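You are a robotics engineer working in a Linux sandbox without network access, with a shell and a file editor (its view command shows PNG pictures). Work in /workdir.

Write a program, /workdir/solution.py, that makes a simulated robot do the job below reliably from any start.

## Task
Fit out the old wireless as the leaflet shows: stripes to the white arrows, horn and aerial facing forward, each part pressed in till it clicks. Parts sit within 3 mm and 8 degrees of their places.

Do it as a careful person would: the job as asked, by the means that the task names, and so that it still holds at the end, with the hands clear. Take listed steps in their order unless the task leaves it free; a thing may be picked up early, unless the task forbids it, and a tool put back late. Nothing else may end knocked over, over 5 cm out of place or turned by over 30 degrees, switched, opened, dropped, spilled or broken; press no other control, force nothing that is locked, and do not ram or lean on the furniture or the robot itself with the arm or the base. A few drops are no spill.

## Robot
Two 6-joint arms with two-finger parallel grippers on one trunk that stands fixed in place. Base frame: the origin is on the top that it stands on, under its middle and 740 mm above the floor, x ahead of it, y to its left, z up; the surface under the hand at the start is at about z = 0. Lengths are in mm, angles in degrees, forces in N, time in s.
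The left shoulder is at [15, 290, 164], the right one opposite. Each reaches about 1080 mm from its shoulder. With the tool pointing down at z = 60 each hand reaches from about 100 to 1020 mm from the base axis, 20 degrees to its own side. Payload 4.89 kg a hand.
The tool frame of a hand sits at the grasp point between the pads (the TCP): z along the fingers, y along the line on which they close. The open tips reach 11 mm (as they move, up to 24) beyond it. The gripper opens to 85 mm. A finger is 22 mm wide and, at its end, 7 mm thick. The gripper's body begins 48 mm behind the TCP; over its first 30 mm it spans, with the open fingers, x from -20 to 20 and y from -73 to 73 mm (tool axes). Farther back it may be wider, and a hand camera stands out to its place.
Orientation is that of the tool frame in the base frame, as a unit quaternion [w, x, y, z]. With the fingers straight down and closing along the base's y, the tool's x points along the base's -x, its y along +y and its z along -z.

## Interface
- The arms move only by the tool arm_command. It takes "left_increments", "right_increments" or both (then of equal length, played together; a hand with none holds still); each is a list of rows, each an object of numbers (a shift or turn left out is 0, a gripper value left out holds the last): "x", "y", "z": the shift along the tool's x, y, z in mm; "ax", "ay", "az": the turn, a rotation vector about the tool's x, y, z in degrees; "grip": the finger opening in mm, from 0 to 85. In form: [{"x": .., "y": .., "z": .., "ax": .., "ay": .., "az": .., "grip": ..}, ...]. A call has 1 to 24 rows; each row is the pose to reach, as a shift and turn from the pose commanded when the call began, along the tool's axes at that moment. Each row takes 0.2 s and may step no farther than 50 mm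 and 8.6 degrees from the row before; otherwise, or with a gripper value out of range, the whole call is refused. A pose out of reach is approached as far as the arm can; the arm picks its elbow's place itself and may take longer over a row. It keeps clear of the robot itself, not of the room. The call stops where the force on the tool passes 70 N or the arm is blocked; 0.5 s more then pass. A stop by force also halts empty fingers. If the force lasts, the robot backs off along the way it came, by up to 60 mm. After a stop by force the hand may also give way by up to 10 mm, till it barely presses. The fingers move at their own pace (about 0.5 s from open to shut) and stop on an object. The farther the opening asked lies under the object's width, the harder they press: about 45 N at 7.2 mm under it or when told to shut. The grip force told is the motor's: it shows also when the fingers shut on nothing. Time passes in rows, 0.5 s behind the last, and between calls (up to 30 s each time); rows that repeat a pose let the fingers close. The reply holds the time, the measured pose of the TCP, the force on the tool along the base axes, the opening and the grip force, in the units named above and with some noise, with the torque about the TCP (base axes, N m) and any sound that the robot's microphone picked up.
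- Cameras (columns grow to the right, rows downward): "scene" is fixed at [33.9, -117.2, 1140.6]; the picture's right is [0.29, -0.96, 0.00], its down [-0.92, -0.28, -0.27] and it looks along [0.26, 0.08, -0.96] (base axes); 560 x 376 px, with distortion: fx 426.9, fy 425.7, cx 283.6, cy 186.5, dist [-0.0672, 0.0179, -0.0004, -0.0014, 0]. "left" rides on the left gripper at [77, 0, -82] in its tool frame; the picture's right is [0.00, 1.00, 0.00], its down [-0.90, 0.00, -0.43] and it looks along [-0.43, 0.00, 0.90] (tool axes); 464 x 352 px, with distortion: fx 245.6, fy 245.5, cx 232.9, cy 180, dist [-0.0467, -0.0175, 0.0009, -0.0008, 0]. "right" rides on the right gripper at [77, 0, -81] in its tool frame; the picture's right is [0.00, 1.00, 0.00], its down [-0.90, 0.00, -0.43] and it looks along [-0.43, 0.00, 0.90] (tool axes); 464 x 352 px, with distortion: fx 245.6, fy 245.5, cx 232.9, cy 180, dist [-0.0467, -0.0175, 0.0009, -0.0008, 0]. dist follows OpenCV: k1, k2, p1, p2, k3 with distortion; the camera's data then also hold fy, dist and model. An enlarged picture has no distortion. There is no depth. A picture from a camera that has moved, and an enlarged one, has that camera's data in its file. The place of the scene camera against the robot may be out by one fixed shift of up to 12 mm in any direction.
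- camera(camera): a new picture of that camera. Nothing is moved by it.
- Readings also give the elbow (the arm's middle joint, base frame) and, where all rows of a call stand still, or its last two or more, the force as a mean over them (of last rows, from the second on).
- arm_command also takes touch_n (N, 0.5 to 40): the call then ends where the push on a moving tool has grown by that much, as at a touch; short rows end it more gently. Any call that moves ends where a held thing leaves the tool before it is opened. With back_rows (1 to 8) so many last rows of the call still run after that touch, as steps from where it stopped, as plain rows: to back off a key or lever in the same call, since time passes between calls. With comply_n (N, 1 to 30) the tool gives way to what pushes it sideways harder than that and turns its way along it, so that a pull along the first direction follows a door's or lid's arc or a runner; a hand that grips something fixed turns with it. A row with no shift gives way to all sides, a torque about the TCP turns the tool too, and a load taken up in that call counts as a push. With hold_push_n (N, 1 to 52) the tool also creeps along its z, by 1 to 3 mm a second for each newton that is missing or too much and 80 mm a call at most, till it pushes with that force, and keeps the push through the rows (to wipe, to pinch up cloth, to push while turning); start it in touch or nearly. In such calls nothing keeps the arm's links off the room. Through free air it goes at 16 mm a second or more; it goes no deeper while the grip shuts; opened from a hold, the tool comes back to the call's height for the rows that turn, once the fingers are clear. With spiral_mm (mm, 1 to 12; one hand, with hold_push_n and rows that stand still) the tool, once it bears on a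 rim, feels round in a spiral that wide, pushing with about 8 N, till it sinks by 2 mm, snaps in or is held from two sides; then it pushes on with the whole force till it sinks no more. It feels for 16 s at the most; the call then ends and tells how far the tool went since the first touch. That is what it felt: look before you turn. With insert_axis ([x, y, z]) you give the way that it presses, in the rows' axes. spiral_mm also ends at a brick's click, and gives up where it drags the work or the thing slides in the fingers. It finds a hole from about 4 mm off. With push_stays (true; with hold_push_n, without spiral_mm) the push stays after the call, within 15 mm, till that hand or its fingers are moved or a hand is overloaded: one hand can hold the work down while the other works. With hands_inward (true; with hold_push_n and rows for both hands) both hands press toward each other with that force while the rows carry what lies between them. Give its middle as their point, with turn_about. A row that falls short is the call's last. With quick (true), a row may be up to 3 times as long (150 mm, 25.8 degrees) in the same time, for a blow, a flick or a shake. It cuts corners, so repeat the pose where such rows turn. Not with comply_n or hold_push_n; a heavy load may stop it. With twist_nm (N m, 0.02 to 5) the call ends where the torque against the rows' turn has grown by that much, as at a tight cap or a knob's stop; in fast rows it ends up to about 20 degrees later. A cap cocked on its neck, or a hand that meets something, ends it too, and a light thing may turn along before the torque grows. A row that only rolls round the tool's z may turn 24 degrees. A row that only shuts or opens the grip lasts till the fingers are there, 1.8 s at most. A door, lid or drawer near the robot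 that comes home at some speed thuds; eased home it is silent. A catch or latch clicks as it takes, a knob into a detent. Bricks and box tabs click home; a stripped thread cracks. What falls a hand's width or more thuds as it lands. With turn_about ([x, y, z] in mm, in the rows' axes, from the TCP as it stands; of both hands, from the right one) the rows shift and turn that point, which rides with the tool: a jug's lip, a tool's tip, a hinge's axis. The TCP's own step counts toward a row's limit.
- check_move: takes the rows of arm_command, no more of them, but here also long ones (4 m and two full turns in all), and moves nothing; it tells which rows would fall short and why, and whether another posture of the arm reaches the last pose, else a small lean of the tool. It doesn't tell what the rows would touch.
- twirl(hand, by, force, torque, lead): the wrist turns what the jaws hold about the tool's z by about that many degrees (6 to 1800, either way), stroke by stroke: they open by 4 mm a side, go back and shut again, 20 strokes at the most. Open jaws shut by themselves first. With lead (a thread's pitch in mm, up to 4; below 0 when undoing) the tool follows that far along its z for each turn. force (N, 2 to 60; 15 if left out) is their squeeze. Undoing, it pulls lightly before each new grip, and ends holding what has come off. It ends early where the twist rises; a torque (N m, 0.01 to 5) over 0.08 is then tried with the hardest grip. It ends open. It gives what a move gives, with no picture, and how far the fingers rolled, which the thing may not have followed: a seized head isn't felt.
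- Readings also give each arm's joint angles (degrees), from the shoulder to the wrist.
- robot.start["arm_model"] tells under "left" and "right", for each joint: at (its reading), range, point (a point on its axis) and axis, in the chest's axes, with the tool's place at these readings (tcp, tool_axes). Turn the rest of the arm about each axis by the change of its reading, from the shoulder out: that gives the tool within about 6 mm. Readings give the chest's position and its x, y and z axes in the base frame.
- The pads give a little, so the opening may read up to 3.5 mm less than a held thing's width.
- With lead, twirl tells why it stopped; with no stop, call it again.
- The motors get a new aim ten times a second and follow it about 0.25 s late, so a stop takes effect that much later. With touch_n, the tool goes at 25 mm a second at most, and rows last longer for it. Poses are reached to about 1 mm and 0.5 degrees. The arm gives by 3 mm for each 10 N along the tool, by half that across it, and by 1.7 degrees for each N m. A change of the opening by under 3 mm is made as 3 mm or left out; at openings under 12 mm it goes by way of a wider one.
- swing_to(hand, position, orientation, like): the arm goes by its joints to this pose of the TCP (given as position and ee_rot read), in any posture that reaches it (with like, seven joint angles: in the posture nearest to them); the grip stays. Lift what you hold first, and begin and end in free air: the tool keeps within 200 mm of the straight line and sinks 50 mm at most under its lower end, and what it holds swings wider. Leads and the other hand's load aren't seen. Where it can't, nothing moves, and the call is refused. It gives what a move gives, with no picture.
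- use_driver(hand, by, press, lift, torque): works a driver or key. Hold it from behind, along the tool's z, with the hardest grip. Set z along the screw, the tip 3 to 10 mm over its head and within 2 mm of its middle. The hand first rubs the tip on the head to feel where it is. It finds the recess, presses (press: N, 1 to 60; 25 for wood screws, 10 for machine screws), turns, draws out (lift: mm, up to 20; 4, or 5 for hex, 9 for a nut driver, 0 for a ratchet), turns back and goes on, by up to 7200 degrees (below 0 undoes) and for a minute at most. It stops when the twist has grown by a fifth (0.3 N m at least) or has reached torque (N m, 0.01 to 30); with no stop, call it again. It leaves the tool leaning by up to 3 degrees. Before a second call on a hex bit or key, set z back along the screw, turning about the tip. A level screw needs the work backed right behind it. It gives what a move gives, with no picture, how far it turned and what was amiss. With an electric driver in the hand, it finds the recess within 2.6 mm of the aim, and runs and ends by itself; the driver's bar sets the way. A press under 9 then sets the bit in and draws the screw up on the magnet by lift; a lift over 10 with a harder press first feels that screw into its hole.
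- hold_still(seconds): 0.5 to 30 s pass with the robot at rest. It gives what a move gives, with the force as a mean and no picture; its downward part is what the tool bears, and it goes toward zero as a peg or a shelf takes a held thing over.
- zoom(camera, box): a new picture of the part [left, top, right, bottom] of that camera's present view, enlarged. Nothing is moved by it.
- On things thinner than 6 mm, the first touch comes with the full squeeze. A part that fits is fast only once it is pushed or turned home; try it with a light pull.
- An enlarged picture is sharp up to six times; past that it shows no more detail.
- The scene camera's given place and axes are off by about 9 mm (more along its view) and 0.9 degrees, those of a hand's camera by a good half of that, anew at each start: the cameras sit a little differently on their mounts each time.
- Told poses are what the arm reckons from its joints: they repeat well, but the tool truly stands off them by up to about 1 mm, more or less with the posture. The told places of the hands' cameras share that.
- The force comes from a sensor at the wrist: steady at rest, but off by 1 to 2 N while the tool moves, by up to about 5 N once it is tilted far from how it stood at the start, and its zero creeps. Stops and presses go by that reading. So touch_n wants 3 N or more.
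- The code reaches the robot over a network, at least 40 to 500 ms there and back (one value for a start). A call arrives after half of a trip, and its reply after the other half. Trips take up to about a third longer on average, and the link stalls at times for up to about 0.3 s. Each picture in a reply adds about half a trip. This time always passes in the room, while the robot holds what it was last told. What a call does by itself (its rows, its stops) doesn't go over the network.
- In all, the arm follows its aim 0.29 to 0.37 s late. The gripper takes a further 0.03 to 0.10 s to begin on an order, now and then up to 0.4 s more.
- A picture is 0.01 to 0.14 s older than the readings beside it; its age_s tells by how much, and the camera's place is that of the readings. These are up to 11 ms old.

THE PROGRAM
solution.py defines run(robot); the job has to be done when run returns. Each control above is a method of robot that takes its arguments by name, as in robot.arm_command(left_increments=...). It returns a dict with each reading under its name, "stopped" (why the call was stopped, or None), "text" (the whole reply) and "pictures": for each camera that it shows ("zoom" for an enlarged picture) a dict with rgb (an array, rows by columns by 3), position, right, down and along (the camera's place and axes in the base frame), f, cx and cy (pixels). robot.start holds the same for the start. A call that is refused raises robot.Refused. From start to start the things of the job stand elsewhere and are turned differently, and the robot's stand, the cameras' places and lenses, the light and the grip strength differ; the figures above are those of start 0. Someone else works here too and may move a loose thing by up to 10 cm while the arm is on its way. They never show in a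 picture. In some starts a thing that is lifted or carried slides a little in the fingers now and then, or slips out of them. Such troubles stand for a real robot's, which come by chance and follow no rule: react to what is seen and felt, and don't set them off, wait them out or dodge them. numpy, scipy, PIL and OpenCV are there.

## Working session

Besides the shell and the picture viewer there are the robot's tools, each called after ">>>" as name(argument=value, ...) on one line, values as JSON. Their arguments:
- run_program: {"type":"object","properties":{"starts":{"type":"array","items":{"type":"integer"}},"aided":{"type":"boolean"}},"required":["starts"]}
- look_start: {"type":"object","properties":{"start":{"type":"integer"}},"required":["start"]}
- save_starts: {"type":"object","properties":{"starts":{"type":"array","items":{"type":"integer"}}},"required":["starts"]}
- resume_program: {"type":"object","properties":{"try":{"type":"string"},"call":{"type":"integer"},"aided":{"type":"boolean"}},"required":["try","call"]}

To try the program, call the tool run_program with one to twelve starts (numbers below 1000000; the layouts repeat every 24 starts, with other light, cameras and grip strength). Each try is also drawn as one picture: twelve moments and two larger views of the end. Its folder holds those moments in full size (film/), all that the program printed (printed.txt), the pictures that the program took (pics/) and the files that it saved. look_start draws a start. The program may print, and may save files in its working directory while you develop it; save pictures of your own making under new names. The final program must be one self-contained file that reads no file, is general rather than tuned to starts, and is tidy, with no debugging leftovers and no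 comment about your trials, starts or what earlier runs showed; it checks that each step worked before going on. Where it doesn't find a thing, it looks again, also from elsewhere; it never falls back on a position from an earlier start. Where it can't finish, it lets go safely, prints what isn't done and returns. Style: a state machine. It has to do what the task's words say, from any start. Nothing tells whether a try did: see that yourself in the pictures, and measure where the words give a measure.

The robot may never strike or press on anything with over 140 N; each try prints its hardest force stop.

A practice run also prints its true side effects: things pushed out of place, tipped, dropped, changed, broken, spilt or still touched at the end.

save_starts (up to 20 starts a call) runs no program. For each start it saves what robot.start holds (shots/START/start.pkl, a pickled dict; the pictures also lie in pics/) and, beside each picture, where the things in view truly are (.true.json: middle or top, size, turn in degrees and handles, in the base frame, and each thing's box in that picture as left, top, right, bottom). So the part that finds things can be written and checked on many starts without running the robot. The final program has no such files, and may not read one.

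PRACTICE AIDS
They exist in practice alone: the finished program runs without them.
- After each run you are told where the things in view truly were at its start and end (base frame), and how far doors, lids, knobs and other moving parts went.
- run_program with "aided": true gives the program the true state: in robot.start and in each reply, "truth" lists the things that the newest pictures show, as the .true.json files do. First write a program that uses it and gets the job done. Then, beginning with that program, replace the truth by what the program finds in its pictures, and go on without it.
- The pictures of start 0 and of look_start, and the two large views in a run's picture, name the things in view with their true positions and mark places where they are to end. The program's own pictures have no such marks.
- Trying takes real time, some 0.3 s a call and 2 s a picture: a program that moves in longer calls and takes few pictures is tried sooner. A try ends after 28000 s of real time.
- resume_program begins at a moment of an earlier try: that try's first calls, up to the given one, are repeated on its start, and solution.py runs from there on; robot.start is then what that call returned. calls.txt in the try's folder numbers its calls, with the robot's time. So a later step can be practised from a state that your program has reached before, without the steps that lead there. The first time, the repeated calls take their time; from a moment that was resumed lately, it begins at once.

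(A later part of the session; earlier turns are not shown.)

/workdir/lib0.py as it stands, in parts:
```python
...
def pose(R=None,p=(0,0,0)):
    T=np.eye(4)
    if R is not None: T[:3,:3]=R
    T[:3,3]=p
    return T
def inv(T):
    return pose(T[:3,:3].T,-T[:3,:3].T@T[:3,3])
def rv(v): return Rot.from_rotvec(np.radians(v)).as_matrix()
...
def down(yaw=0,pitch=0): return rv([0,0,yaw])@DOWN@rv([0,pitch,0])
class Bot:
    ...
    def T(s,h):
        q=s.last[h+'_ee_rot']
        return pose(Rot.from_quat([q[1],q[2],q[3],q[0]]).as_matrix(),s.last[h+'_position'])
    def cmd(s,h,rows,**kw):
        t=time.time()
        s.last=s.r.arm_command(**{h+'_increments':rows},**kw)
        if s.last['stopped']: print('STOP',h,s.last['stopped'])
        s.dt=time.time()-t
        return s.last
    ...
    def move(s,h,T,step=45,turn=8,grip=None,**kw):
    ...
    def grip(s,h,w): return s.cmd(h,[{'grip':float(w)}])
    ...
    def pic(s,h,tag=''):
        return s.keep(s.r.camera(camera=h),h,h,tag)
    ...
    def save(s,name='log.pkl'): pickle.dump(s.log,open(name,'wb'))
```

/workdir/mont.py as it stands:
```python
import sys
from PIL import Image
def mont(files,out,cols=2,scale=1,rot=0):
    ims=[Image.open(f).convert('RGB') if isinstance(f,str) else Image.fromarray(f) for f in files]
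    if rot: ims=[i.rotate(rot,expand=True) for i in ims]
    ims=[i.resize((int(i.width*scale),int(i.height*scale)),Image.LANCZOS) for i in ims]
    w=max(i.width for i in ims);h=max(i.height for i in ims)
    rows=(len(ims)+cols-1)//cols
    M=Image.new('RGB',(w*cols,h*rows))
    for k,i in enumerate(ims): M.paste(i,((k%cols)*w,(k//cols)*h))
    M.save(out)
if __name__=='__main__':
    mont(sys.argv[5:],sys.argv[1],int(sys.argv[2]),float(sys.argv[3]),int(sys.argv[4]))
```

```bash
cd /workdir; cat src/a_geom.py src/b_shape.py src/c_models.py
```

```text
import cv2
import numpy as np
from scipy import ndimage
from scipy.optimize import least_squares
from scipy.spatial import ConvexHull
from scipy.spatial.transform import Rotation

# ---------------------------------------------------------------- poses (4 x 4, mm)

X, Y, Z = np.eye(3)


def pose(rot=None, at=(0, 0, 0)):
    t = np.eye(4)
    if rot is not None:
        t[:3, :3] = rot
    t[:3, 3] = at
    return t


def shift(x=0.0, y=0.0, z=0.0):
    return pose(at=(x, y, z))


def turn(axis, degrees):
    return pose(Rotation.from_rotvec(np.radians(degrees) * np.asarray(axis, float)).as_matrix())


def inv(t):
    return pose(t[:3, :3].T, -t[:3, :3].T @ t[:3, 3])


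def nudge(v):
    """The pose for a shift v[:3] and a rotation vector v[3:6] in radians."""
    return pose(Rotation.from_rotvec(v[3:6]).as_matrix(), v[:3])


def apply(t, points):
    return np.asarray(points, float) @ t[:3, :3].T + t[:3, 3]


def unit(v):
    v = np.asarray(v, float)
    return v / np.maximum(np.linalg.norm(v, axis=-1, keepdims=True), 1e-9)


def frame(z, y_hint, at=(0, 0, 0)):
    """The pose with this z axis whose y axis lies nearest to the hint."""
    z = unit(z)
    x = np.cross(y_hint, z)
    if np.linalg.norm(x) < 1e-6:
        x = np.cross(np.roll(z, 1) * (1, -1, 2), z)
    x = unit(x)
    return pose(np.column_stack([x, np.cross(z, x), z]), at)


def angle(a, b):
    return np.degrees(np.arccos(np.clip(unit(a) @ unit(b), -1, 1)))


def gap(a, b):
    """Distance and angle between two poses."""
    cos = (np.trace(a[:3, :3].T @ b[:3, :3]) - 1) / 2
    return np.linalg.norm(a[:3, 3] - b[:3, 3]), np.degrees(np.arccos(np.clip(cos, -1, 1)))


def blend(a, b, share):
    d = inv(a) @ b
    return a @ nudge(np.r_[d[:3, 3], Rotation.from_matrix(d[:3, :3]).as_rotvec()] * share)


def heading(v):
    return np.degrees(np.arctan2(v[1], v[0]))


def wrap(degrees, period=360.0):
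    return (degrees + period / 2) % period - period / 2


# ---------------------------------------------------------------- shapes

def lathe(colour, profile, at=np.eye(4), sides=28):
    """A turned piece from (radius, height) pairs, as a colour and a stack of rings."""
    a = np.arange(sides) * 2 * np.pi / sides
    return colour, apply(at, [np.column_stack([r * np.cos(a), r * np.sin(a), 0 * a + z]) for r, z in profile])


def rod(colour, radius, low, high, at=np.eye(4), sides=28):
    return lathe(colour, [(0, low), (radius, low), (radius, high), (0, high)], at, sides)


def block(colour, xs, ys, zs, at=np.eye(4)):
    square = np.array([(xs[0], ys[0]), (xs[1], ys[0]), (xs[1], ys[1]), (xs[0], ys[1])], float)
    middle = np.tile(square.mean(0), (4, 1))
    rings = [np.c_[xy, np.full(4, z)] for xy, z in ((middle, zs[0]), (square, zs[0]), (square, zs[1]), (middle, zs[1]))]
    return colour, apply(at, rings)


def tube(colour, path, sides=20):
    """A bent pipe through (y, z, radius) stations in the plane x = 0."""
    path = np.array(path, float)
    centres = np.c_[np.zeros(len(path)), path[:, :2]]
    ways = np.gradient(centres, axis=0)
    return colour, np.array([lathe(colour, [(r, 0)], frame(w, np.cross(w, X), c), sides)[1][0]
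                             for c, w, r in zip(centres, ways, path[:, 2])])


class Shape:
    """A rigid thing: its edges and skin for matching pictures, and a distance field."""

    def __init__(self, pieces, cell=1.0):
        self.pieces, self.cell, self._field = pieces, cell, None
        edges, skin = [], []
        for colour, rings in pieces:
            edges += self._edges(COLOURS.index(colour), rings)
            skin.append(self._skin(COLOURS.index(colour), rings))
        self.edge_at, self.edge_way, self.edge_faces, self.edge_sides, self.edge_colour = \
            (np.concatenate(column) for column in zip(*edges))
        self.edge_sharp = (self.edge_faces[:, 0] * self.edge_faces[:, 1]).sum(1) < 0.6
        self.skin_at, self.skin_normal, self.skin_area, self.skin_colour = \
            (np.concatenate(column) for column in zip(*skin))
        corners = np.concatenate([rings.reshape(-1, 3) for _, rings in pieces])
        self.low, self.high = corners.min(0), corners.max(0)
        self.middle = (self.low + self.high) / 2
        self.reach = np.linalg.norm(corners - self.middle, axis=1).max()
        self.corners = corners[ConvexHull(corners).vertices]

    @staticmethod
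    def _faces(rings):
        after = np.roll(rings, -1, 1)
        normals = np.cross(after[1:] - rings[:-1], rings[1:] - after[:-1])
        return after, normals / 2, (rings[1:] + rings[:-1] + after[1:] + after[:-1]) / 4

    def _edges(self, colour, rings):
        after, normals, centres = self._faces(rings)
        normals, found = unit(normals), []
        along = (rings[:-1], rings[1:], normals, np.roll(normals, 1, 1), centres, np.roll(centres, 1, 1))
        around = (rings[1:-1], after[1:-1], normals[:-1], normals[1:], centres[:-1], centres[1:])
        for group in (along, around):
            a, b, n1, n2, c1, c2 = (v.reshape(-1, 3) for v in group)
            count = np.ceil(np.linalg.norm(b - a, axis=1) / 2.5).astype(int) * ((n1 * n2).sum(1) < 0.9999)
            i = np.repeat(np.arange(len(a)), count)
            share = (np.arange(len(i)) - np.repeat(np.cumsum(count) - count, count) + 0.5) / count[i]
            sides = np.stack([c1, c2], 1) - ((a + b) / 2)[:, None]
            found.append((a[i] + (b - a)[i] * share[:, None], (b - a)[i] / count[i, None],
                          np.stack([n1, n2], 1)[i], unit(sides)[i], np.full(len(i), colour)))
        return found

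    def _skin(self, colour, rings):
        after, normals, _ = self._faces(rings)
        a, b, c, d, normals = (v.reshape(-1, 3) for v in (rings[:-1], after[:-1], rings[1:], after[1:], normals))
        area = np.linalg.norm(normals, axis=1)
        count = int(np.clip(area.sum() / 12, 12, 1500))
        steps = (np.arange(count) + 0.5)[:, None]
        i = np.searchsorted(np.cumsum(area), steps[:, 0] * area.sum() / count)
        u, v = steps * 0.7549 % 1, steps * 0.5698 % 1
        points = (a[i] * (1 - u) + b[i] * u) * (1 - v) + (c[i] * (1 - u) + d[i] * u) * v
        return points, unit(normals[i]), np.full(count, area.sum() / count), np.full(count, colour)

    def _build_field(self):
        self.origin = self.low - 12 * self.cell
        inside = np.zeros(np.ceil((self.high - self.low) / self.cell).astype(int) + 25, bool)
        for _, rings in self.pieces:
            for pair in zip(rings[:-1], rings[1:]):
                points = np.concatenate(pair)
                if np.linalg.svd(points - points.mean(0))[1][2] < 0.01:
                    continue
                planes = np.unique(ConvexHull(points).equations.round(4), axis=0)
                box = tuple(slice(int(a), int(b) + 2) for a, b in
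                            zip(*((np.array([points.min(0), points.max(0)]) - self.origin) / self.cell)))
                cells = np.moveaxis(np.mgrid[box], 0, -1) * self.cell + self.origin
                inside[box] |= (cells @ planes[:, :3].T + planes[:, 3]).max(-1) <= 0.01
        field = np.where(inside, 0.5 - ndimage.distance_transform_edt(inside), ndimage.distance_transform_edt(~inside) - 0.5)
        self._field = (field * self.cell).astype(np.float32)

    def distance(self, points):
        """Signed distance from points in the shape's own frame to its skin."""
        if self._field is None:
            self._build_field()
        cells = (points - self.origin) / self.cell
        near = np.clip(np.rint(cells), 0, np.array(self._field.shape) - 1).astype(int)
        beyond = np.maximum(np.abs(cells - near) - 0.5, 0)
        beyond = np.sqrt((beyond * beyond).sum(-1)) * self.cell
        value = self._field[near[..., 0], near[..., 1], near[..., 2]]
        return np.where(beyond > 0, np.hypot(value, beyond + 0.5 * np.minimum(beyond, 24 * self.cell)), value)

    def hides(self, place, points, eye, depth=0.9):
        """Which points (base frame) this shape, standing at place, hides from the eye."""
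        back = inv(place)
        points, eye = apply(back, points), apply(back, eye)
        rays = unit(eye - points)
        nearest = ((self.middle - points) * rays).sum(1)
        miss = np.linalg.norm(points + rays * nearest[:, None] - self.middle, axis=1)
        half = np.sqrt(np.maximum(self.reach ** 2 - miss ** 2, 0))
        run, end = np.maximum(nearest - half, 1.0), np.minimum(nearest + half, np.linalg.norm(eye - points, axis=1) - 25)
        hidden, live = np.zeros(len(points), bool), np.flatnonzero((half > 0) & (run < end))
        while len(live):
            clear = self.distance(points[live] + rays[live] * run[live, None])
            hidden[live] = clear < -depth * self.cell
            run[live] += np.maximum(clear, 2.0 * self.cell)
            live = live[~hidden[live] & (run[live] < end[live])]
        return hidden


# ---------------------------------------------------------------- the things of the job
# A part's frame has its origin at the foot, z up as it is fitted and its front (the stripe) toward -y.
# The set's frame lies in its top, x along it and the front toward -y.

COLOURS = ["other", "brown", "blue", "red", "yellow", "green", "brass", "black", "cream", "white", "steel", "wood", "board", "table"]
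SET_TOP = 72.0
VALVE_PINS = ((0, 8.2), (0, -6.2), (7.4, -0.4), (-7.4, -0.4))


def valve_shape(bulb):
    return Shape([lathe("brown", [(0, 11), (12.2, 11), (13, 12), (13, 37), (11.9, 37.01)]),
                  lathe(bulb, [(11.9, 37), (14.3, 49), (16.8, 61), (17.4, 70), (15.5, 80), (10, 87.5), (2.5, 90.5), (1.3, 95), (0, 95)])])


def coil_shape(colour, radius):
    ring = lathe(colour, [(12.3, -7.6), (radius, -7.6), (radius, 7.6), (12.3, 7.6), (12.3, -7.6)], shift(z=25 + radius) @ turn(X, 90))
    pins = [rod("steel", 2, 0, 12, shift(x), 10) for x in (-9.5, 9.5)]
    return Shape([ring, block("brown", (-16, 16), (-8, 8), (12, 26)), *pins])


def knob_shape(radius):
    top = 0.8 * radius
    body = lathe("cream", [(0, 0), (radius, 0), (radius, 3), (top + 0.6, 3.5), (top, 22), (0, 22)])
    return Shape([body, block("red", (-1.3, 1.3), (-top + 0.3, 0), (22, 22.3))])


def horn_shape():
    neck = [(0, 44, 5), (9.5, 62.5, 6.5), (28, 80.5, 8.6), (37.5, 100, 10.2), (34, 116, 11.8), (22, 122.5, 13)]
    bell = [(13.3, 0), (16.9, 15), (22.6, 28), (30.3, 38), (42, 45), (30, 38.01)]
    return Shape([rod("steel", 4, 0, 20, sides=16), lathe("black", [(0, 20), (16, 20), (16, 42.5), (14.5, 44), (0, 44)]),
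                  tube("brass", neck), lathe("brass", bell, shift(0, 22, 122.5) @ turn(X, 84.5))])


def aerial_shape():
    return Shape([rod("steel", 4, 0, 20, sides=16), lathe("white", [(0, 20), (11, 20), (11, 48.5), (9.5, 50), (0, 50)]),
                  block("wood", (-4, 4), (-4, 4), (50, 188)), block("wood", (-48, 48), (-4, 4), (136, 144)),
                  block("other", (-32, 32), (-5, 5), (-32, 32), shift(z=140) @ turn(Y, 45))])


def set_shape():
    cups = [lathe("other", [(17, 0), (17, 14), (13.7, 14), (13.7, 0)], shift(x, 58)) for x in (-78, -26, 26, 78)]
    posts = [rod("other", 11, 0, 22, shift(x, 58)) for x in (-137.5, 137.5)]
    spindles = [rod("other", 3, 0, 12, shift(x, -58), 10) for x in (-100, 0, 100)]
    return Shape([block("other", (-162, 162), (-91, 91), (-SET_TOP, 0)),
                  block("other", (-168, 168), (-97, 97), (-SET_TOP, -60)), *cups, *posts, *spindles], 1.5)


def board_shape(blocks):
    return Shape([block("board", (-115, 115), (-140, 140), (0, 12))]
                 + [block("wood", (x - a, x + a), (y - b, y + b), (12, top)) for x, y, a, b, top in blocks], 1.0)


def set_marks():
    """The flat marks on the set's top: x, y, half length, half width, angle."""
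    marks = [(x, 35.25, 3.4, 3.2, 0) for x in (-78, -26, 26, 78)]
    for x, r in ((-100, 20), (0, 26), (100, 20)):
        marks += [(x + r * np.sin(np.radians(a)), r * np.cos(np.radians(a)) - 58, 2.4, 0.7, 90 - a) for a in np.linspace(-135, 135, 11)]
        marks.append((x, -60.65 - r, 3.4, 3.2, 0))
    for x in (-90, 0, 90):
        marks += [(x, y, 21.3, 2.2, 0) for y in (-11.5, 11.5)] + [(x + side, 0, 4.2, 4.2, 0) for side in (-9.5, 9.5)]
    return np.array(marks, float)


MARKS = set_marks()
```

```bash
cd /workdir; cat src/d_view.py src/f_set.py src/g_arm.py; cat dev.py lib0.py
```

```text
# ---------------------------------------------------------------- pictures

class View:
    """A hand camera's picture, free of distortion, with the camera's corrected place."""

    def __init__(self, picture, mount):
        self.rgb, self.f = picture["rgb"], float(picture["f"])
        self.centre = np.array([picture["cx"], picture["cy"]]) - 0.5
        if picture.get("dist") is not None:
            lens = np.array([[self.f, 0, self.centre[0]], [0, picture["fy"], self.centre[1]], [0, 0, 1]])
            self.rgb = cv2.undistort(self.rgb, lens, np.asarray(picture["dist"], float))
        self.told = frame(picture["along"], picture["down"], picture["position"])
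        self.set_mount(mount)
        self.size = np.array(self.rgb.shape[1::-1])
        self.tone = np.log(cv2.GaussianBlur(self.rgb.astype(np.float32), (0, 0), 0.7) + 24)

    def set_mount(self, mount):
        self.place = self.told @ mount
        self.eye = self.place[:3, 3]

    def depth(self, points):
        return (points - self.eye) @ self.place[:3, 2]

    def pixels(self, points):
        local = (points - self.eye) @ self.place[:3, :3]
        return local[..., :2] / np.maximum(local[..., 2:], 1.0) * self.f + self.centre

    def rays(self, pixels):
        flat = (np.asarray(pixels, float) - self.centre) / self.f
        return unit(flat @ self.place[:3, :2].T + self.place[:3, 2])

    def on_level(self, pixels, z):
        rays = self.rays(pixels)
        return self.eye + rays * (z - self.eye[2]) / np.minimum(rays[..., 2:], -0.02)

    def shows(self, pixels, rim=2):
        return ((pixels >= rim) & (pixels <= self.size - 1 - rim)).all(-1)


def sample(image, pixels):
    """Values of an image at a grid (rows, columns, 2) of sub-pixel places."""
    pixels = np.asarray(pixels, np.float32)
    return cv2.remap(image, pixels[..., 0], pixels[..., 1], cv2.INTER_LINEAR, borderMode=cv2.BORDER_REPLICATE)


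def unhidden(view, points, blockers):
    free = view.shows(view.pixels(points))
    for shape, place in blockers:
        free[free] = ~shape.hides(place, points[free], view.eye)
    return free


def outline(view, shape, place, blockers=()):
    """The shape's visible edge points, with outward normals in the picture, lengths, colours and kinds."""
    eye = apply(inv(place), view.eye)
    facing = np.einsum("nki,ni->nk", shape.edge_faces, unit(eye - shape.edge_at))
    rim = (facing > 0).sum(1) == 1
    i = np.flatnonzero(rim | (shape.edge_sharp & (facing > 0.12).all(1)))
    points = apply(place, shape.edge_at[i])
    free = unhidden(view, points, [(shape, place), *blockers])
    i, points = i[free], points[free]
    pixels = view.pixels(points)
    way = view.pixels(points + shape.edge_way[i] @ place[:3, :3].T) - pixels
    normals = unit(way[:, ::-1] * (1, -1))
    inner = view.pixels(points + shape.edge_sides[i, facing[i].argmax(1)] @ place[:3, :3].T) - pixels
    normals *= np.where((inner * normals).sum(1) > 0, -1, 1)[:, None]
    return points, normals, np.linalg.norm(way, axis=1) * view.depth(points) / view.f, shape.edge_colour[i], rim[i]


# ---------------------------------------------------------------- the set's place and the cameras' mounts

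def mark_template(scale, degrees, size):
    image = np.zeros((4 * size, 4 * size), np.uint8)
    centres = apply(turn(Z, degrees), np.c_[MARKS[:, :2], np.zeros(len(MARKS))])
    for (x, y, _), (_, _, a, b, t) in zip(centres, MARKS):
        box = (2 * size + 4 * scale * x, 2 * size + 4 * scale * y), (8 * scale * a, 8 * scale * b), t + degrees
        cv2.fillConvexPoly(image, np.int32(cv2.boxPoints(box)), 255)
    return cv2.GaussianBlur(cv2.resize(image, (size, size), interpolation=cv2.INTER_AREA).astype(np.float32), (0, 0), 1.2)


def level_grid(low, high, z, step):
    xs, ys = np.meshgrid(np.arange(low[0], high[0], step), np.arange(low[1], high[1], step))
    return np.stack([xs, ys, np.full_like(xs, z, dtype=float)], -1)


def search_set(view):
    """The set's rough place from its bright marks on black, and how well they match."""
    grid = level_grid((-20, -400), (760, 440), SET_TOP, 2.0)
    pixels = view.pixels(grid)
    grey = cv2.GaussianBlur(view.rgb.max(2), (0, 0), max(0.6 * view.f / view.eye[2], 0.3))
    grey = np.where(view.shows(pixels), sample(grey, pixels), 255).astype(np.float32)
    ground = cv2.morphologyEx(grey, cv2.MORPH_OPEN, np.ones((5, 5)))
    dark = cv2.blur((ground < 0.75 * np.percentile(view.rgb.max(2), 70)).astype(np.float32), (9, 9)) > 0.8
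    bright = cv2.GaussianBlur((np.clip((grey - ground) / (ground + 20), 0, 1) * dark).astype(np.float32), (0, 0), 1.2) + 0.01

    def match(scale, degrees):
        scores = cv2.matchTemplate(bright, mark_template(scale / 2, degrees, 160), cv2.TM_CCOEFF_NORMED)
        _, best, _, (u, v) = cv2.minMaxLoc(scores)
        return best, scale, degrees, grid[v + 80, u + 80]

    _, _, rough, _ = max((match(1, a) for a in range(0, 360, 3)), key=lambda m: m[0])
    score, scale, degrees, at = max((match(s, rough + a) for s in np.arange(0.93, 1.08, 0.02) for a in (-2, -1, 0, 1, 2)), key=lambda m: m[0])
    return pose(turn(Z, degrees)[:3, :3], view.eye + (at - view.eye) / scale), score


def spot_marks(view, place, blockers=(), slack=2.0):
    """The marks seen near where they should be: their numbers and their middles in the picture."""
    grey, found = view.rgb.astype(np.float32).mean(2), []
    free = unhidden(view, apply(place, np.c_[MARKS[:, :2], np.full(len(MARKS), 1.0)]), blockers)
    for i in np.flatnonzero(free):
        x, y, a, b, t = MARKS[i]
        patch = apply(turn(Z, t), level_grid((-a - 2, -b - 2), (a + 2.01, b + 2.01), 0, 0.2))
        middle = np.array([x, y, 0])
        for _ in range(4):
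            pixels = view.pixels(apply(place, patch + middle))
            values = sample(grey, pixels)
            rim = np.r_[values[0], values[-1], values[:, 0], values[:, -1]]
            low, high = np.median(rim), np.percentile(values, 97)
            if high - low < 18 or not view.shows(pixels, 1).all():
                break
            weight = np.clip((values - low) / (high - low) - 0.25, 0, 0.5)
            middle = middle + (patch * weight[..., None]).sum((0, 1)) / weight.sum()
        else:
            if np.percentile(np.abs(rim - low), 95) < 0.27 * (high - low) and np.hypot(*(middle[:2] - (x, y))) < slack:
                found.append((i, *view.pixels(apply(place, middle))))
    return np.array(found).reshape(-1, 3)


def mark_errors(view, place, spots):
    """How far, in mm, the spotted marks lie from those of a set at this place."""
    points = apply(place, np.c_[MARKS[spots[:, 0].astype(int), :2], np.zeros(len(spots))])
    return (view.pixels(points) - spots[:, 1:]) * view.depth(points)[:, None] / view.f


def settle_set(views, place, blockers=(), sway=(20, 20, 20, 0.02, 0.02, 0.1), slack=3.0):
    """The set's place that fits the marks in these views, and the marks that agree with it."""
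    start, spots = place, []
    for reach in (slack, 2.0, 1.2):
        spots = [spot_marks(view, place, blockers, reach) for view in views]
        if sum(map(len, spots)) < 3:
            break

        def errors(v):
            return np.concatenate([mark_errors(view, start @ nudge(v), s).ravel() for view, s in zip(views, spots)] + [0.15 * v / sway])

        place = start @ nudge(least_squares(errors, np.zeros(6), loss="soft_l1", f_scale=0.25, x_scale=sway).x)
    return place, [s[np.linalg.norm(mark_errors(view, place, s), axis=1) < 0.8] for view, s in zip(views, spots)]


def solve_mount(sights, place):
    """A camera's mount and the set's place from (view, spots) pairs taken in several postures."""
    def state(v):
        return nudge(v[:6]), shift(v[6], v[7], v[8]) @ place @ nudge(np.r_[0, 0, 0, v[9:12]])

    def errors(v):
        mount, where = state(v)
        for view, _ in sights:
            view.set_mount(mount)
        seen = [mark_errors(view, where, spots).ravel() / np.sqrt(len(spots)) for view, spots in sights]
        level = np.r_[(where[2, 3] - SET_TOP) * 0.5, where[:2, 2] * 150]
        return np.concatenate(seen + [level, v[:3] * 0.02, v[3:6] * 10])

    result = least_squares(errors, np.zeros(12), x_scale=[1, 1, 1, 0.003, 0.003, 0.003] * 2)
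    return (*state(result.x), np.sqrt((errors(result.x) ** 2).sum() / len(sights)))


def flat_set(place):
    return shift(place[0, 3], place[1, 3], SET_TOP) @ turn(Z, heading(place[:3, 0]))


# ---------------------------------------------------------------- the arms
# Joint vectors hold the six moving joints in degrees; functions take whole stacks of them.

UPPER_ARM, FOREARM, SHOULDER_OUT, WRIST_OUT, WRIST_AHEAD, HAND = 425.0, 392.0, 138.0, 134.0, 100.0, 242.0
CAMERA = frame((-0.43, 0, 0.903), (-0.903, 0, -0.43), (77, 0, -81.5))


def tip_reach(width):
    """How far the finger tips lie beyond the TCP at this opening."""
    return np.sqrt(57.15 ** 2 - (width / 2 - 5.35) ** 2) - 32.6


def hand_balls(width):
    """The gripper as balls (x, y, z, radius) in the tool frame; the first PAD_BALLS are the fingers' ends."""
    y, z = width / 2, tip_reach(width)
    ends = [(x, y + 3.5, z - back, 3.9) for x in (-7.7, 0, 7.7) for back in (3.3, 10, 17, 24, 31)]
    ends += [(0, y + 8, z - back, 6) for back in (12, 21, 30)]
    links = [(x, y + out, z - back, 11) for x in (-6, 6) for out, back in ((8, 44), (23, 49))]
    links += [(0, (y + 25) * (1 - s) + 62 * s, (z - 52) * (1 - s) - 80 * s, 15) for s in (0.35, 0.7, 1)]
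    links += [(x, y / 2 + 9, z / 2 - 66, 10) for x in (-10, 10)] + [(0, 14, -66, 19), (0, 24, -86, 23)]
    body = [(0, 0, -66, 19), (0, 0, -120, 43), (0, 0, -150, 43), (50, 0, -118, 14), (79, 0, -97, 27)]
    ends, links = np.array(ends), np.array(links)
    return np.concatenate([ends, ends * (1, -1, 1, 1), links, links * (1, -1, 1, 1), body])


PAD_BALLS = 36


def place_balls(poses, balls):
    """Balls given in one frame, carried to each of a stack of poses."""
    centres = np.einsum("nij,kj->nki", poses[:, :3, :3], balls[:, :3]) + poses[:, None, :3, 3]
    return np.concatenate([centres, np.broadcast_to(balls[:, 3:], centres.shape[:2] + (1,))], -1)


def ball_gap(a, b):
    """The least gap between stacks of balls (n, k, 4) and (n or 1, m, 4)."""
    p, q = a[..., :3], b[..., :3]
    square = (p * p).sum(-1)[:, :, None] + (q * q).sum(-1)[:, None] - 2 * p @ q.transpose(0, 2, 1)
    return (np.sqrt(np.maximum(square, 0)) - a[:, :, None, 3] - b[:, None, :, 3]).min((1, 2))


class Arm:
    """Kinematics of one arm in its elbow-up, wrist-forward posture."""

    def __init__(self, name, start):
        model = start["arm_model"][name]
        self.side = -1.0 if name == "left" else 1.0
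        self.base = np.asarray(start["chest position"], float) + model["point"][0]
        self.range = np.delete(np.array(model["range"], float), 2, 0) + (4, -4)
        self.range[4] = (24, 156)

    def _plane(self, j1):
        h = self.side * np.radians(j1)
        return np.stack([np.cos(h), np.sin(h), 0 * h], -1), np.stack([-np.sin(h), np.cos(h), 0 * h], -1)

    def _chain(self, q):
        ahead, across = self._plane(q[:, 0])
        j2, j4, j5, j6, j7 = np.radians(q[:, 1:].T)[..., None]
        elbow = self.base + UPPER_ARM * (np.sin(j2) * ahead + np.cos(j2) * Z)
        wrist = elbow + FOREARM * (np.sin(j2 + j4) * ahead + np.cos(j2 + j4) * Z)
        axis = np.cos(j2 + j4 - j5) * ahead - np.sin(j2 + j4 - j5) * Z
        out = self.side * across
        z = np.cos(j6) * out + np.sin(j6) * np.cross(across, axis)
        x = -np.cos(j7) * axis - self.side * np.sin(j7) * np.cross(z, axis)
        return out, elbow, wrist, axis, x, z

    def tools(self, q):
        out, _, wrist, axis, x, z = self._chain(np.atleast_2d(q))
        t = np.tile(np.eye(4), (len(x), 1, 1))
        t[:, :3] = np.stack([x, np.cross(z, x), z, wrist + WRIST_OUT * out + WRIST_AHEAD * axis + HAND * z], -1)
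        return t

    def joints(self, tools):
        """Joint vectors for a stack of tool poses, and which of them can be reached."""
        tools = np.reshape(tools, (-1, 4, 4))
        x, z = tools[:, :3, 0], tools[:, :3, 2]
        centre = tools[:, :3, 3] - HAND * z - self.base
        radius = np.hypot(centre[:, 0], centre[:, 1])
        j1 = wrap(np.degrees(self.side * np.arctan2(centre[:, 1], centre[:, 0]) - np.arcsin(WRIST_OUT / np.maximum(radius, WRIST_OUT))))
        ahead, across = self._plane(j1)
        axis = unit(np.cross(z, across))
        wrist = centre - WRIST_AHEAD * axis
        a, b = (wrist * ahead).sum(1), wrist[:, 2]
        j4 = np.arccos(np.clip((a * a + b * b - UPPER_ARM ** 2 - FOREARM ** 2) / (2 * UPPER_ARM * FOREARM), -1, 1))
        j2 = np.arctan2(a, b) - np.arctan2(FOREARM * np.sin(j4), UPPER_ARM + FOREARM * np.cos(j4))
        j5 = j2 + j4 - np.arctan2(-axis[:, 2], (axis * ahead).sum(1))
        j6 = np.arccos(np.clip(self.side * (z * across).sum(1), -1, 1))
        j7 = np.arctan2(-self.side * (x * np.cross(z, axis)).sum(1), -(x * axis).sum(1))
        q = np.column_stack([j1, *np.degrees([j2, j4, j5, j6, j7])])
        q[:, 3] = wrap(q[:, 3] - 100) + 100
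        return q, self.allows(q) & (radius > WRIST_OUT + 35)

    def allows(self, q):
        return ((q >= self.range[:, 0]) & (q <= self.range[:, 1])).all(-1) & (q[..., 2] > 18)

    def link_balls(self, q):
        """The links as three stacks of balls: shoulder and upper arm, forearm, wrist."""
        out, elbow, wrist, axis, _, z = self._chain(np.atleast_2d(q))
        centre = wrist + WRIST_OUT * out + WRIST_AHEAD * axis
        upper = [(self.base + o * out, 66) for o in (0, 70, SHOULDER_OUT + 10)] + [(elbow + o * out, 64) for o in (10, 80, SHOULDER_OUT + 10)]
        upper += [(self.base + (elbow - self.base) * s + SHOULDER_OUT * out, 54) for s in np.linspace(0.14, 0.86, 7)]
        fore = [(elbow + (wrist - elbow) * s + 7 * out, 46) for s in np.linspace(0.15, 0.88, 7)]
        hand = [(wrist + o * out, 48) for o in (-5, 65, WRIST_OUT)] + [(centre - o * axis, 48) for o in (120, 50, 0)]
        hand += [(centre + o * z, 46) for o in (-22, 45)]
        return [np.stack([np.c_[p, np.full(len(p), r)] for p, r in group], 1) for group in (upper, fore, hand)]

    def column(self):
        return np.array([(*self.base[:2], z, r) for z, r in ((20, 80), (70, 70), (120, 66), (170, 68))], float)
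import glob,pickle,sys,os,time
HERE=os.path.dirname(os.path.abspath(__file__))
for _f in sorted(glob.glob(HERE+'/src/*.py')): exec(compile(open(_f).read(),_f,'exec'))
from mont import mont
np.set_printoptions(suppress=True,precision=2,linewidth=160)
def draw(view,things,scale=2,crop=None,colour=(0,255,0),blockers=()):
    im=cv2.resize(view.rgb,None,fx=scale,fy=scale,interpolation=cv2.INTER_CUBIC); all_=[]
    for shape,place in things:
        o=outline(view,shape,place,blockers); uv=view.pixels(o[0])
        for u in (uv+.5)*scale-.5: cv2.circle(im,tuple(np.rint(u).astype(int).tolist()),1,colour,-1)
        all_.append(view.pixels(apply(place,shape.corners)))
    if crop:
        a=np.concatenate(all_)*scale; c=(a.min(0)+a.max(0))/2; r=(a.max(0)-a.min(0)).max()*.58
        M=np.float32([[crop/2/r,0,-(c[0]-r)*crop/2/r],[0,crop/2/r,-(c[1]-r)*crop/2/r]]); im=cv2.warpAffine(im,M,(crop,crop),flags=cv2.INTER_LINEAR)
    return im
import numpy as np, time, pickle
from scipy.spatial.transform import Rotation as Rot
def pose(R=None,p=(0,0,0)):
    T=np.eye(4)
    if R is not None: T[:3,:3]=R
    T[:3,3]=p
    return T
def inv(T):
    return pose(T[:3,:3].T,-T[:3,:3].T@T[:3,3])
def rv(v): return Rot.from_rotvec(np.radians(v)).as_matrix()
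DOWN=np.diag([-1.,1,-1])
def down(yaw=0,pitch=0): return rv([0,0,yaw])@DOWN@rv([0,pitch,0])
class Bot:
    def __init__(s,robot):
        s.r=robot; s.last=robot.start; s.log=[]
    def T(s,h):
        q=s.last[h+'_ee_rot']
        return pose(Rot.from_quat([q[1],q[2],q[3],q[0]]).as_matrix(),s.last[h+'_position'])
    def cmd(s,h,rows,**kw):
        t=time.time()
        s.last=s.r.arm_command(**{h+'_increments':rows},**kw)
        if s.last['stopped']: print('STOP',h,s.last['stopped'])
        s.dt=time.time()-t
        return s.last
    def rows(s,h,T,step=45,turn=8,grip=None):
        D=inv(s.T(h))@T
        w=np.degrees(Rot.from_matrix(D[:3,:3]).as_rotvec());p=D[:3,3]
        n=int(max(1,np.ceil(np.linalg.norm(p)/step),np.ceil(np.linalg.norm(w)/turn)))
        rows=[dict(zip(('x','y','z','ax','ay','az'),map(float,np.r_[p,w]*(k+1)/n))) for k in range(n)]
        if grip is not None:
            for r in rows: r['grip']=float(grip)
        return rows
    def move(s,h,T,step=45,turn=8,grip=None,**kw):
        for _ in range(4):
            rows=s.rows(h,T,step,turn,grip)
            s.cmd(h,rows[:24],**kw)
            if len(rows)<=24 or s.last['stopped']: break
        D=inv(T)@s.T(h)
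        e=np.linalg.norm(D[:3,3]),np.degrees(Rot.from_matrix(D[:3,:3]).magnitude())
        if e[0]>3 or e[1]>2: print('short',h,np.round(e,1),s.last['text'][-300:])
        return e
    def grip(s,h,w): return s.cmd(h,[{'grip':float(w)}])
    def cam_pose(s,target,dist,yaw=0,lean=0):
        R=down(yaw,25.5-lean)
        along=R@np.array([-.43,0,.903])
        return pose(R,np.array(target)-along*dist-R@np.array([77,0,-82.]))
    def keep(s,r,name,h,tag):
        p=dict(r['pictures'][name]); p['tool']=s.T(h) if h in('left','right') else None; p['hand']=h; p['tag']=tag; p['truth']=r.get('truth')
        p['width']=s.last.get(h+'_width'); p['joints']=s.last.get(h+'_joint angles')
        s.log.append(p); return p
    def pic(s,h,tag=''):
        return s.keep(s.r.camera(camera=h),h,h,tag)
    def zoom(s,h,box,tag=''):
        return s.keep(s.r.zoom(camera=h,box=[float(b) for b in box]),'zoom',h,tag)
    def zoom_at(s,h,pt,half,tag=''):
        T=s.T(h); c=inv(T)@np.r_[pt,1]; d=c[:3]-[77,0,-82]
        z=d@[-.43,0,.903];u=232.9+245.6*d[1]/z;v=180+245.6*(d@[-.903,0,-.43])/z
        r=245.6*half/z
        return s.zoom(h,[max(0,u-r*1.32),max(0,v-r),min(464,u+r*1.32),min(352,v+r)],tag)
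    def save(s,name='log.pkl'): pickle.dump(s.log,open(name,'wb'))
```

```bash
cd /workdir; cat t6.py; cat body.py; cat shots/1/pics/*scene*.true.json | head -c 3500; ls shots/1/pics
```

```text
from dev import *
cal=pickle.load(open('cal1.pkl','rb'))
def views(st,tag):
    L=pickle.load(open(f'runs/004_start{st}/log.pkl','rb'))
    return [View(p,nudge(cal[st,p['hand']][0])) for p in L if p['tag']==tag]
def lines(view,shape,place,reach,K=41):
    P,n,w,col,rim=outline(view,shape,place)
    sc=view.f/view.depth(P); d=np.linspace(-reach,reach,K)
    uv=view.pixels(P)[:,None]+n[:,None]*(sc[:,None]*d)[...,None]
    a=sample(view.tone,uv+n[:,None]*.8);b=sample(view.tone,uv-n[:,None]*.8)
    g=np.linalg.norm(a-b,axis=-1); g=g**2/(g+.15)
    g=g**3; g=g/(g.max(1,keepdims=True)+1e-4)
    return P,n,w,sc,d,g
def fit0(V,make,p,place,reaches=(6,4,2,1.5),freep=False,prior=1e-3):
    p=np.array(p,float)
    for reach in reaches:
        shape=make(p); c=apply(place,shape.middle); Js=[];G=[];W=[]
        if freep:
            alts=[make(p+np.eye(len(p))[k]*.01) for k in range(len(p))]
        for v in V:
            if not len(outline(v,shape,place)[0]): continue
            P,n,w,sc,d,g=lines(v,shape,place,reach)
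            N=unit(np.cross(v.rays(v.pixels(P)),np.cross(n@v.place[:3,:2].T,v.place[:3,2])))
            N*=np.sign(((N@v.place[:3,:2])*n).sum(1))[:,None]
            J=np.c_[N,np.cross(P-c,N)/50]
            if freep:
                from scipy.spatial import cKDTree
                loc=apply(inv(place),P); i=cKDTree(shape.edge_at).query(loc)[1]
                J=np.c_[J,np.array([np.clip(((a.edge_at[cKDTree(a.edge_at).query(loc)[1]]-loc)@place[:3,:3].T*N).sum(1)/.01,-1.5,1.5) for a in alts]).T]
            Js.append(J);G.append(g);W.append(w)
        J=np.concatenate(Js);G=np.concatenate(G);W=np.concatenate(W);x=np.zeros(J.shape[1])
        for s in np.geomspace(reach*.7,reach*.2,12):
            q=G*np.exp(-.5*((d-(J@x)[:,None])/s)**2); t=q.sum(1); m=(q*d).sum(1)/(t+1e-9); w=W*t/(t+.3)
            x=np.linalg.solve(J.T@(J*w[:,None])+np.eye(len(x))*prior*w.sum(),J.T@(w*m))
        place=shift(*c)@nudge(np.r_[x[:3],x[3:6]/50])@shift(*-c)@place
        if freep: p=p+x[6:]
    return place,p,(w.sum()/W.sum())
def ortho(view,place,xr,zr,s=8,plane='xz',off=0):
    A,B=np.meshgrid(np.arange(*xr,1/s),np.arange(zr[1],zr[0],-1/s))
    P=np.stack({'xz':[A,A*0+off,B],'yz':[A*0+off,A,B],'xy':[A,B,A*0+off]}[plane],-1)
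    im=sample(view.rgb,view.pixels(apply(place,P))).copy()
    for a in range(int(np.ceil(xr[0]/10))*10,int(xr[1]),10):
        u=int((a-xr[0])*s); im[::4,u]=(0,255,255); cv2.putText(im,str(a),(u+2,12),0,.4,(0,255,255))
    for b in range(int(np.ceil(zr[0]/10))*10,int(zr[1]),10):
        u=min(int((zr[1]-b)*s),len(im)-1); im[u,::4]=(0,255,255); cv2.putText(im,str(b),(2,u-2),0,.4,(0,255,255))
    return im
if __name__=='__main__':
    V=views(0,'valve')[0::2]
    mk=lambda p:valve_shape('blue',p); p0=(13, 12, 38, 11.8, 13.5, 16, 17.3, 16, 11, 90)
    a=np.radians(77);T=frame([np.cos(a),np.sin(a),.07],Z,[302,401,27])@shift(z=-47.5)
    t=time.time();T,p,q=fit0(V,mk,p0,T);print(time.time()-t,q)
    T,p,q=fit0(V,mk,np.array(p0)+.013,T,(2,1.5,1.5,1),True);print(p,q,apply(T,[0,0,47.5]),T[:3,2])
    ims=[]
    for v in V:
        ims.append(ortho(v,frame(T[:3,2],T[:3,3]-v.eye,T[:3,3]),(-22,22),(-5,100),8))
    mont(ims,'v/a.png',5)
def run(robot):
    b=Bot(robot)
    print(robot.start['chest position'])
    b.move('right',pose(down(),[400,-350,380]))
    b.move('left',pose(down(0),[400,120,330]))
    def look(yaw,tag,lean=75,d=330,tgt=(400,120,390)):
        b.move('right',b.cam_pose(tgt,d,yaw,lean)); print(b.last['right_joint angles'])
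        p=b.zoom_at('right',tgt,130,tag); p['other']=b.T('left'); p['ow']=b.last['left_width']
    look(50,'g')
    for yaw,w in((50,85),(50,50),(50,26),(50,0),(-40,26)):
        b.move('left',pose(down(yaw),[400,120,330]),grip=w); b.grip('left',w)
        p=b.zoom_at('right',(400,120,390),110,'g'); p['other']=b.T('left'); p['ow']=b.last['left_width']
        b.pic('left','own')
    print(b.last['text'])
    b.save()
{"time_s": 0.0, "things": [{"name": "wireless set", "centre": [329.0, -40.0, 47.0], "size": [336.0, 194.0, 94.0], "yaw": -92.0, "tilt": 0, "foot_top_z": [0.0, 94.0], "box": [243, 145, 306, 230]}, {"name": "radio valve", "centre": [430.0, 240.0, 63.0], "size": [35.0, 35.0, 95.0], "yaw": -65.0, "tilt": 0, "foot_top_z": [15.0, 110.0], "box": [248, 121, 257, 143]}, {"name": "output valve", "centre": [244.0, 326.0, 27.0], "size": [35.0, 35.0, 95.0], "yaw": 158.0, "tilt": 86, "foot_top_z": [4.0, 51.0], "box": [192, 135, 204, 149]}, {"name": "plug-in coil", "centre": [251.0, -370.0, 20.0], "size": [48.0, 16.0, 73.0], "yaw": -25.0, "tilt": 91, "foot_top_z": [12.0, 28.0], "box": [270, 252, 289, 275]}, {"name": "plug-in coil", "centre": [317.0, -431.0, 55.0], "size": [56.0, 16.0, 81.0], "yaw": -93.0, "tilt": 0, "foot_top_z": [14.0, 95.0], "box": [304, 245, 320, 272]}, {"name": "plug-in coil", "centre": [323.0, -281.0, 58.0], "size": [64.0, 16.0, 89.0], "yaw": -93.0, "tilt": 0, "foot_top_z": [14.0, 103.0], "box": [282, 209, 296, 237]}, {"name": "small knob", "centre": [234.0, -277.0, 23.0], "size": [32.0, 32.0, 22.0], "yaw": -123.0, "tilt": 0, "foot_top_z": [12.0, 34.0], "box": [254, 237, 265, 249]}, {"name": "large tuning knob", "centre": [181.0, -354.0, 23.0], "size": [44.0, 44.0, 22.0], "yaw": 96.0, "tilt": 0, "foot_top_z": [12.0, 34.0], "box": [245, 258, 261, 275]},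 {"name": "small knob", "centre": [409.0, -274.0, 23.0], "size": [32.0, 32.0, 22.0], "yaw": 162.0, "tilt": 0, "foot_top_z": [12.0, 34.0], "box": [308, 218, 319, 230]}, {"name": "loudspeaker horn", "centre": [180.0, 234.0, 50.0], "size": [84.0, 78.0, 170.0], "yaw": -153.0, "tilt": 101, "foot_top_z": [-11.0, 111.0], "box": [173, 142, 206, 166]}, {"name": "frame aerial", "centre": [420.0, -361.0, 110.0], "size": [96.0, 22.0, 188.0], "yaw": -73.0, "tilt": 0, "foot_top_z": [16.0, 204.0], "box": [320, 189, 349, 240]}, {"name": "blue t-shirt", "centre": [602.0, -5.0, 32.0], "corners": [[673.0, -104.0, 4.0], [703.0, -56.0, 4.0], [555.0, 113.0, 8.0], [503.0, 40.0, 2.0]], "top_z": 111.0, "own_corners": [[681.0, 0.0, 1.0], [609.0, -9.0, 1.0], [553.0, 94.0, 1.0], [657.0, -81.0, 1.0]], "lies_open": 0.2, "neck": [518.0, 18.0, 5.0], "box": [294, 141, 347, 182]}, {"name": "leaflet", "centre": [596.0, -367.0, 133.0], "size": [420.0, 193.0, 265.0], "yaw": -91.0, "tilt": 0, "foot_top_z": [0.0, 265.0], "box": [323, 143, 455, 289]}, {"name": "coil board", "centre": [320.0, -356.0, 18.0], "size": [230.0, 280.0, 36.0], "yaw": -93.0, "tilt": 0, "foot_top_z": [0.0, 36.0], "box": [243, 216, 364, 300]}]}000_left.json
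000_left.png
000_left.true.json
000_right.json
000_right.png
000_right.true.json
000_scene.json
000_scene.png
000_scene.true.json
```

View /workdir/start0/pics/000_left.png

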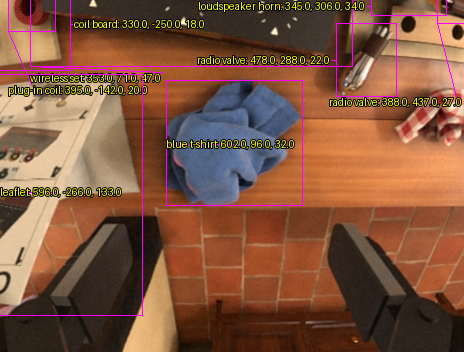

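View /workdir/start0/pics/000_scene.png

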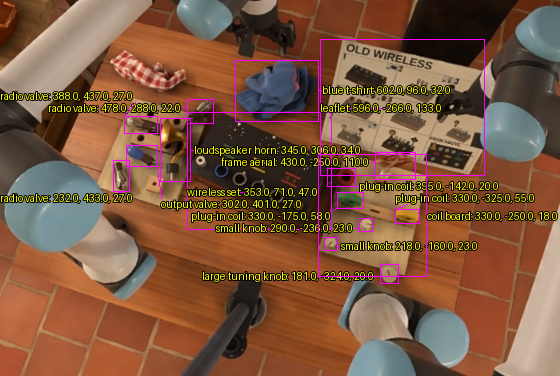

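```bash
cd /workdir; cat mont.py; cat > t11.py <<'E'
from dev import *
L=pickle.load(open('runs/004_start0/log.pkl','rb'))
from collections import Counter
print(Counter(p['tag'] for p in L))
pick=[]
for tag,k in (('setz',0),('valves',0),('horn',0),('valve',0),('coils',0),('coil',0),('knob',0),('aerial',0),('setq',0)):
    ps=[p for p in L if p['tag']==tag]; pick.append(ps[k]['rgb'][:352,:464])
mont(pick,'v/a.png',3)
E
python t11.py
```

```text
import sys
from PIL import Image
def mont(files,out,cols=2,scale=1,rot=0):
    ims=[Image.open(f).convert('RGB') if isinstance(f,str) else Image.fromarray(f) for f in files]
    if rot: ims=[i.rotate(rot,expand=True) for i in ims]
    ims=[i.resize((int(i.width*scale),int(i.height*scale)),Image.LANCZOS) for i in ims]
    w=max(i.width for i in ims);h=max(i.height for i in ims)
    rows=(len(ims)+cols-1)//cols
    M=Image.new('RGB',(w*cols,h*rows))
    for k,i in enumerate(ims): M.paste(i,((k%cols)*w,(k//cols)*h))
    M.save(out)
if __name__=='__main__':
    mont(sys.argv[5:],sys.argv[1],int(sys.argv[2]),float(sys.argv[3]),int(sys.argv[4]))
Counter({'setq': 30, 'coil': 12, 'set': 10, 'setz': 10, 'valve': 10, 'knob': 8, 'valves': 5, 'horn': 5, 'coils': 4, 'aerial': 4})
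```

View /workdir/v/a.png

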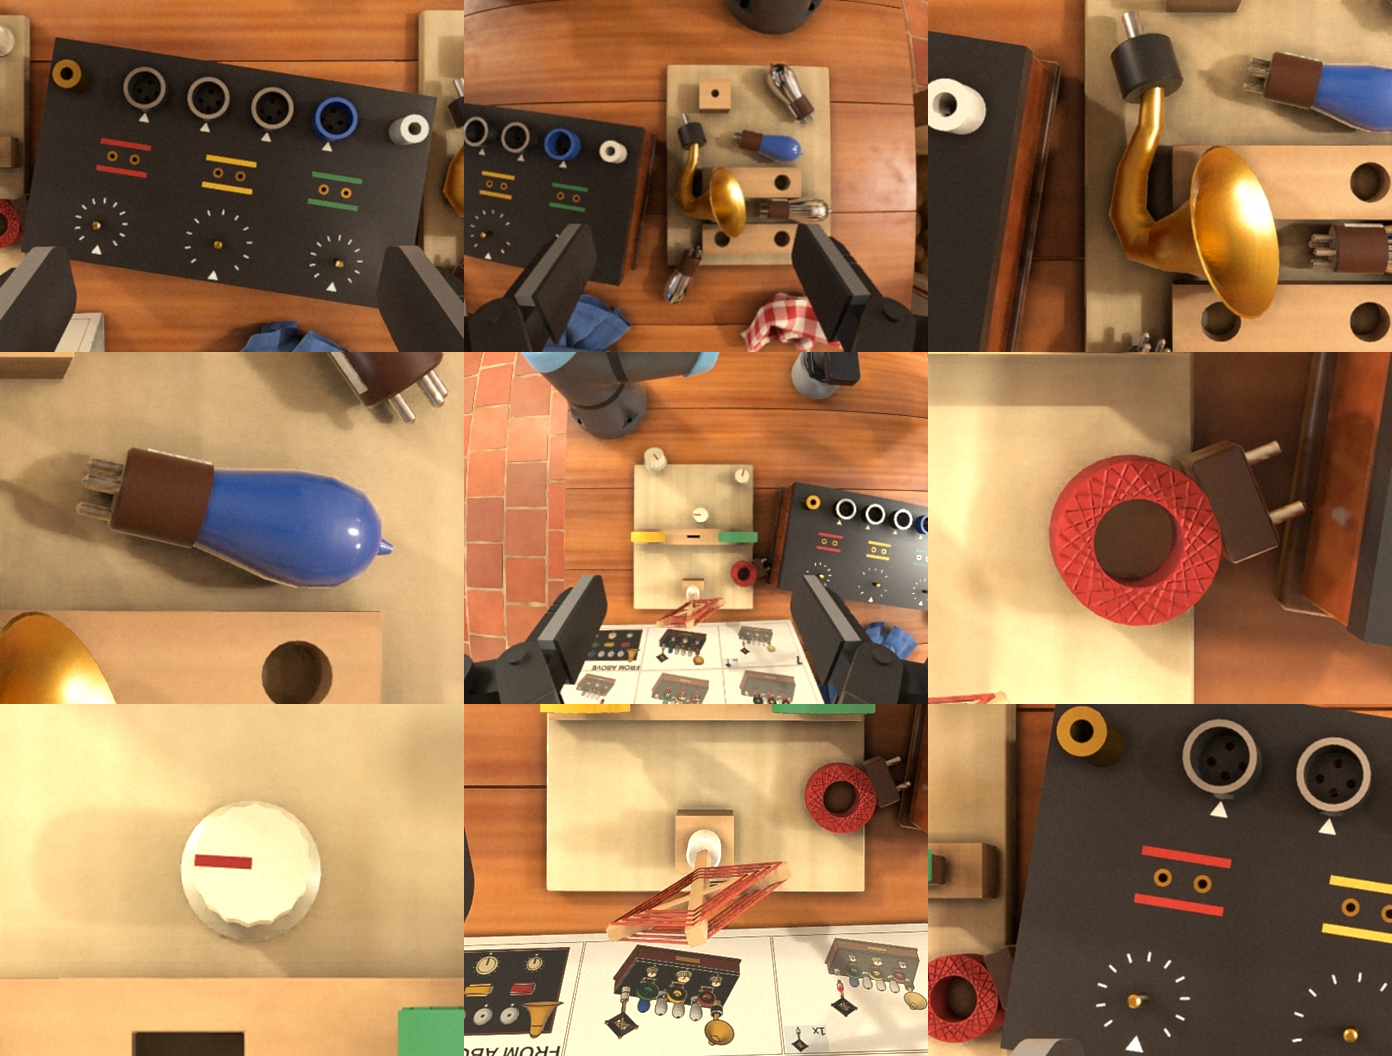

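```bash
cd /workdir; cat > body.py <<'E'
def yawT(p,yaw): return pose(rv([0,0,yaw]),p)
def run(robot):
    b=Bot(robot)
    S=yawT([329,-40,72],-92)
    def say(tag):
        r=b.last; t=r['text']
        keep=[l for l in t.split('\n') if not any(k in l for k in ('joint','elbow','chest','ee_rot','truth'))]
        print('##',tag,' | '.join(keep)[:900])
    def job(h,part,gz,gyaw,w,goal,lift,push=30,spiral=4,openw=60):
        G=pose(down(gyaw),[0,0,gz])
        b.move(h,pose(p=[0,0,lift])@part@G,grip=openw)
        b.move(h,part@G); b.grip(h,w); say('grip')
        b.move(h,pose(p=[0,0,25])@part@G,step=8); say('lift')
        b.move(h,pose(p=[0,0,lift+60])@part@G)
        b.pic(h,'held')
        b.move(h,pose(p=[0,0,lift])@goal@G)
        b.move(h,pose(p=[0,0,26])@goal@G); b.pic(h,'above')
        b.move(h,pose(p=[0,0,-3])@goal@G,step=4,touch_n=5); say('touch'); print('left',(inv(goal@G)@b.T(h))[:3,3].round(1))
        b.cmd(h,[{}]*5,hold_push_n=push,spiral_mm=spiral); say('spiral'); print('left',(inv(goal@G)@b.T(h))[:3,3].round(1))
        b.cmd(h,[{}]*8,hold_push_n=50); say('push'); print('left',(inv(goal@G)@b.T(h))[:3,3].round(1))
        b.pic(h,'pressed')
        b.grip(h,openw-10); say('open'); print('left',(inv(goal@G)@b.T(h))[:3,3].round(1))
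        b.move(h,pose(p=[0,0,lift+80])@goal@G)
    job('left',yawT([430,240,15.5],-65),68,0,20,S@pose(p=[-78,58,-11]),130)
    b.move('left',pose(down(),[400,350,330]))
    job('right',yawT([323,-281,14],-93),62,0,0,S@pose(p=[90,0,-12]),140,openw=40)
    job('right',yawT([409,-274,12],162),30,100,10,S@pose(p=[-100,-58,0]),120)
    job('right',yawT([420,-361,16],-73),170,0,0,S@pose(p=[137.5,58,2]),130,openw=40)
    b.save()
E
cat lib0.py body.py > solution.py
```

```text
(no output)
```

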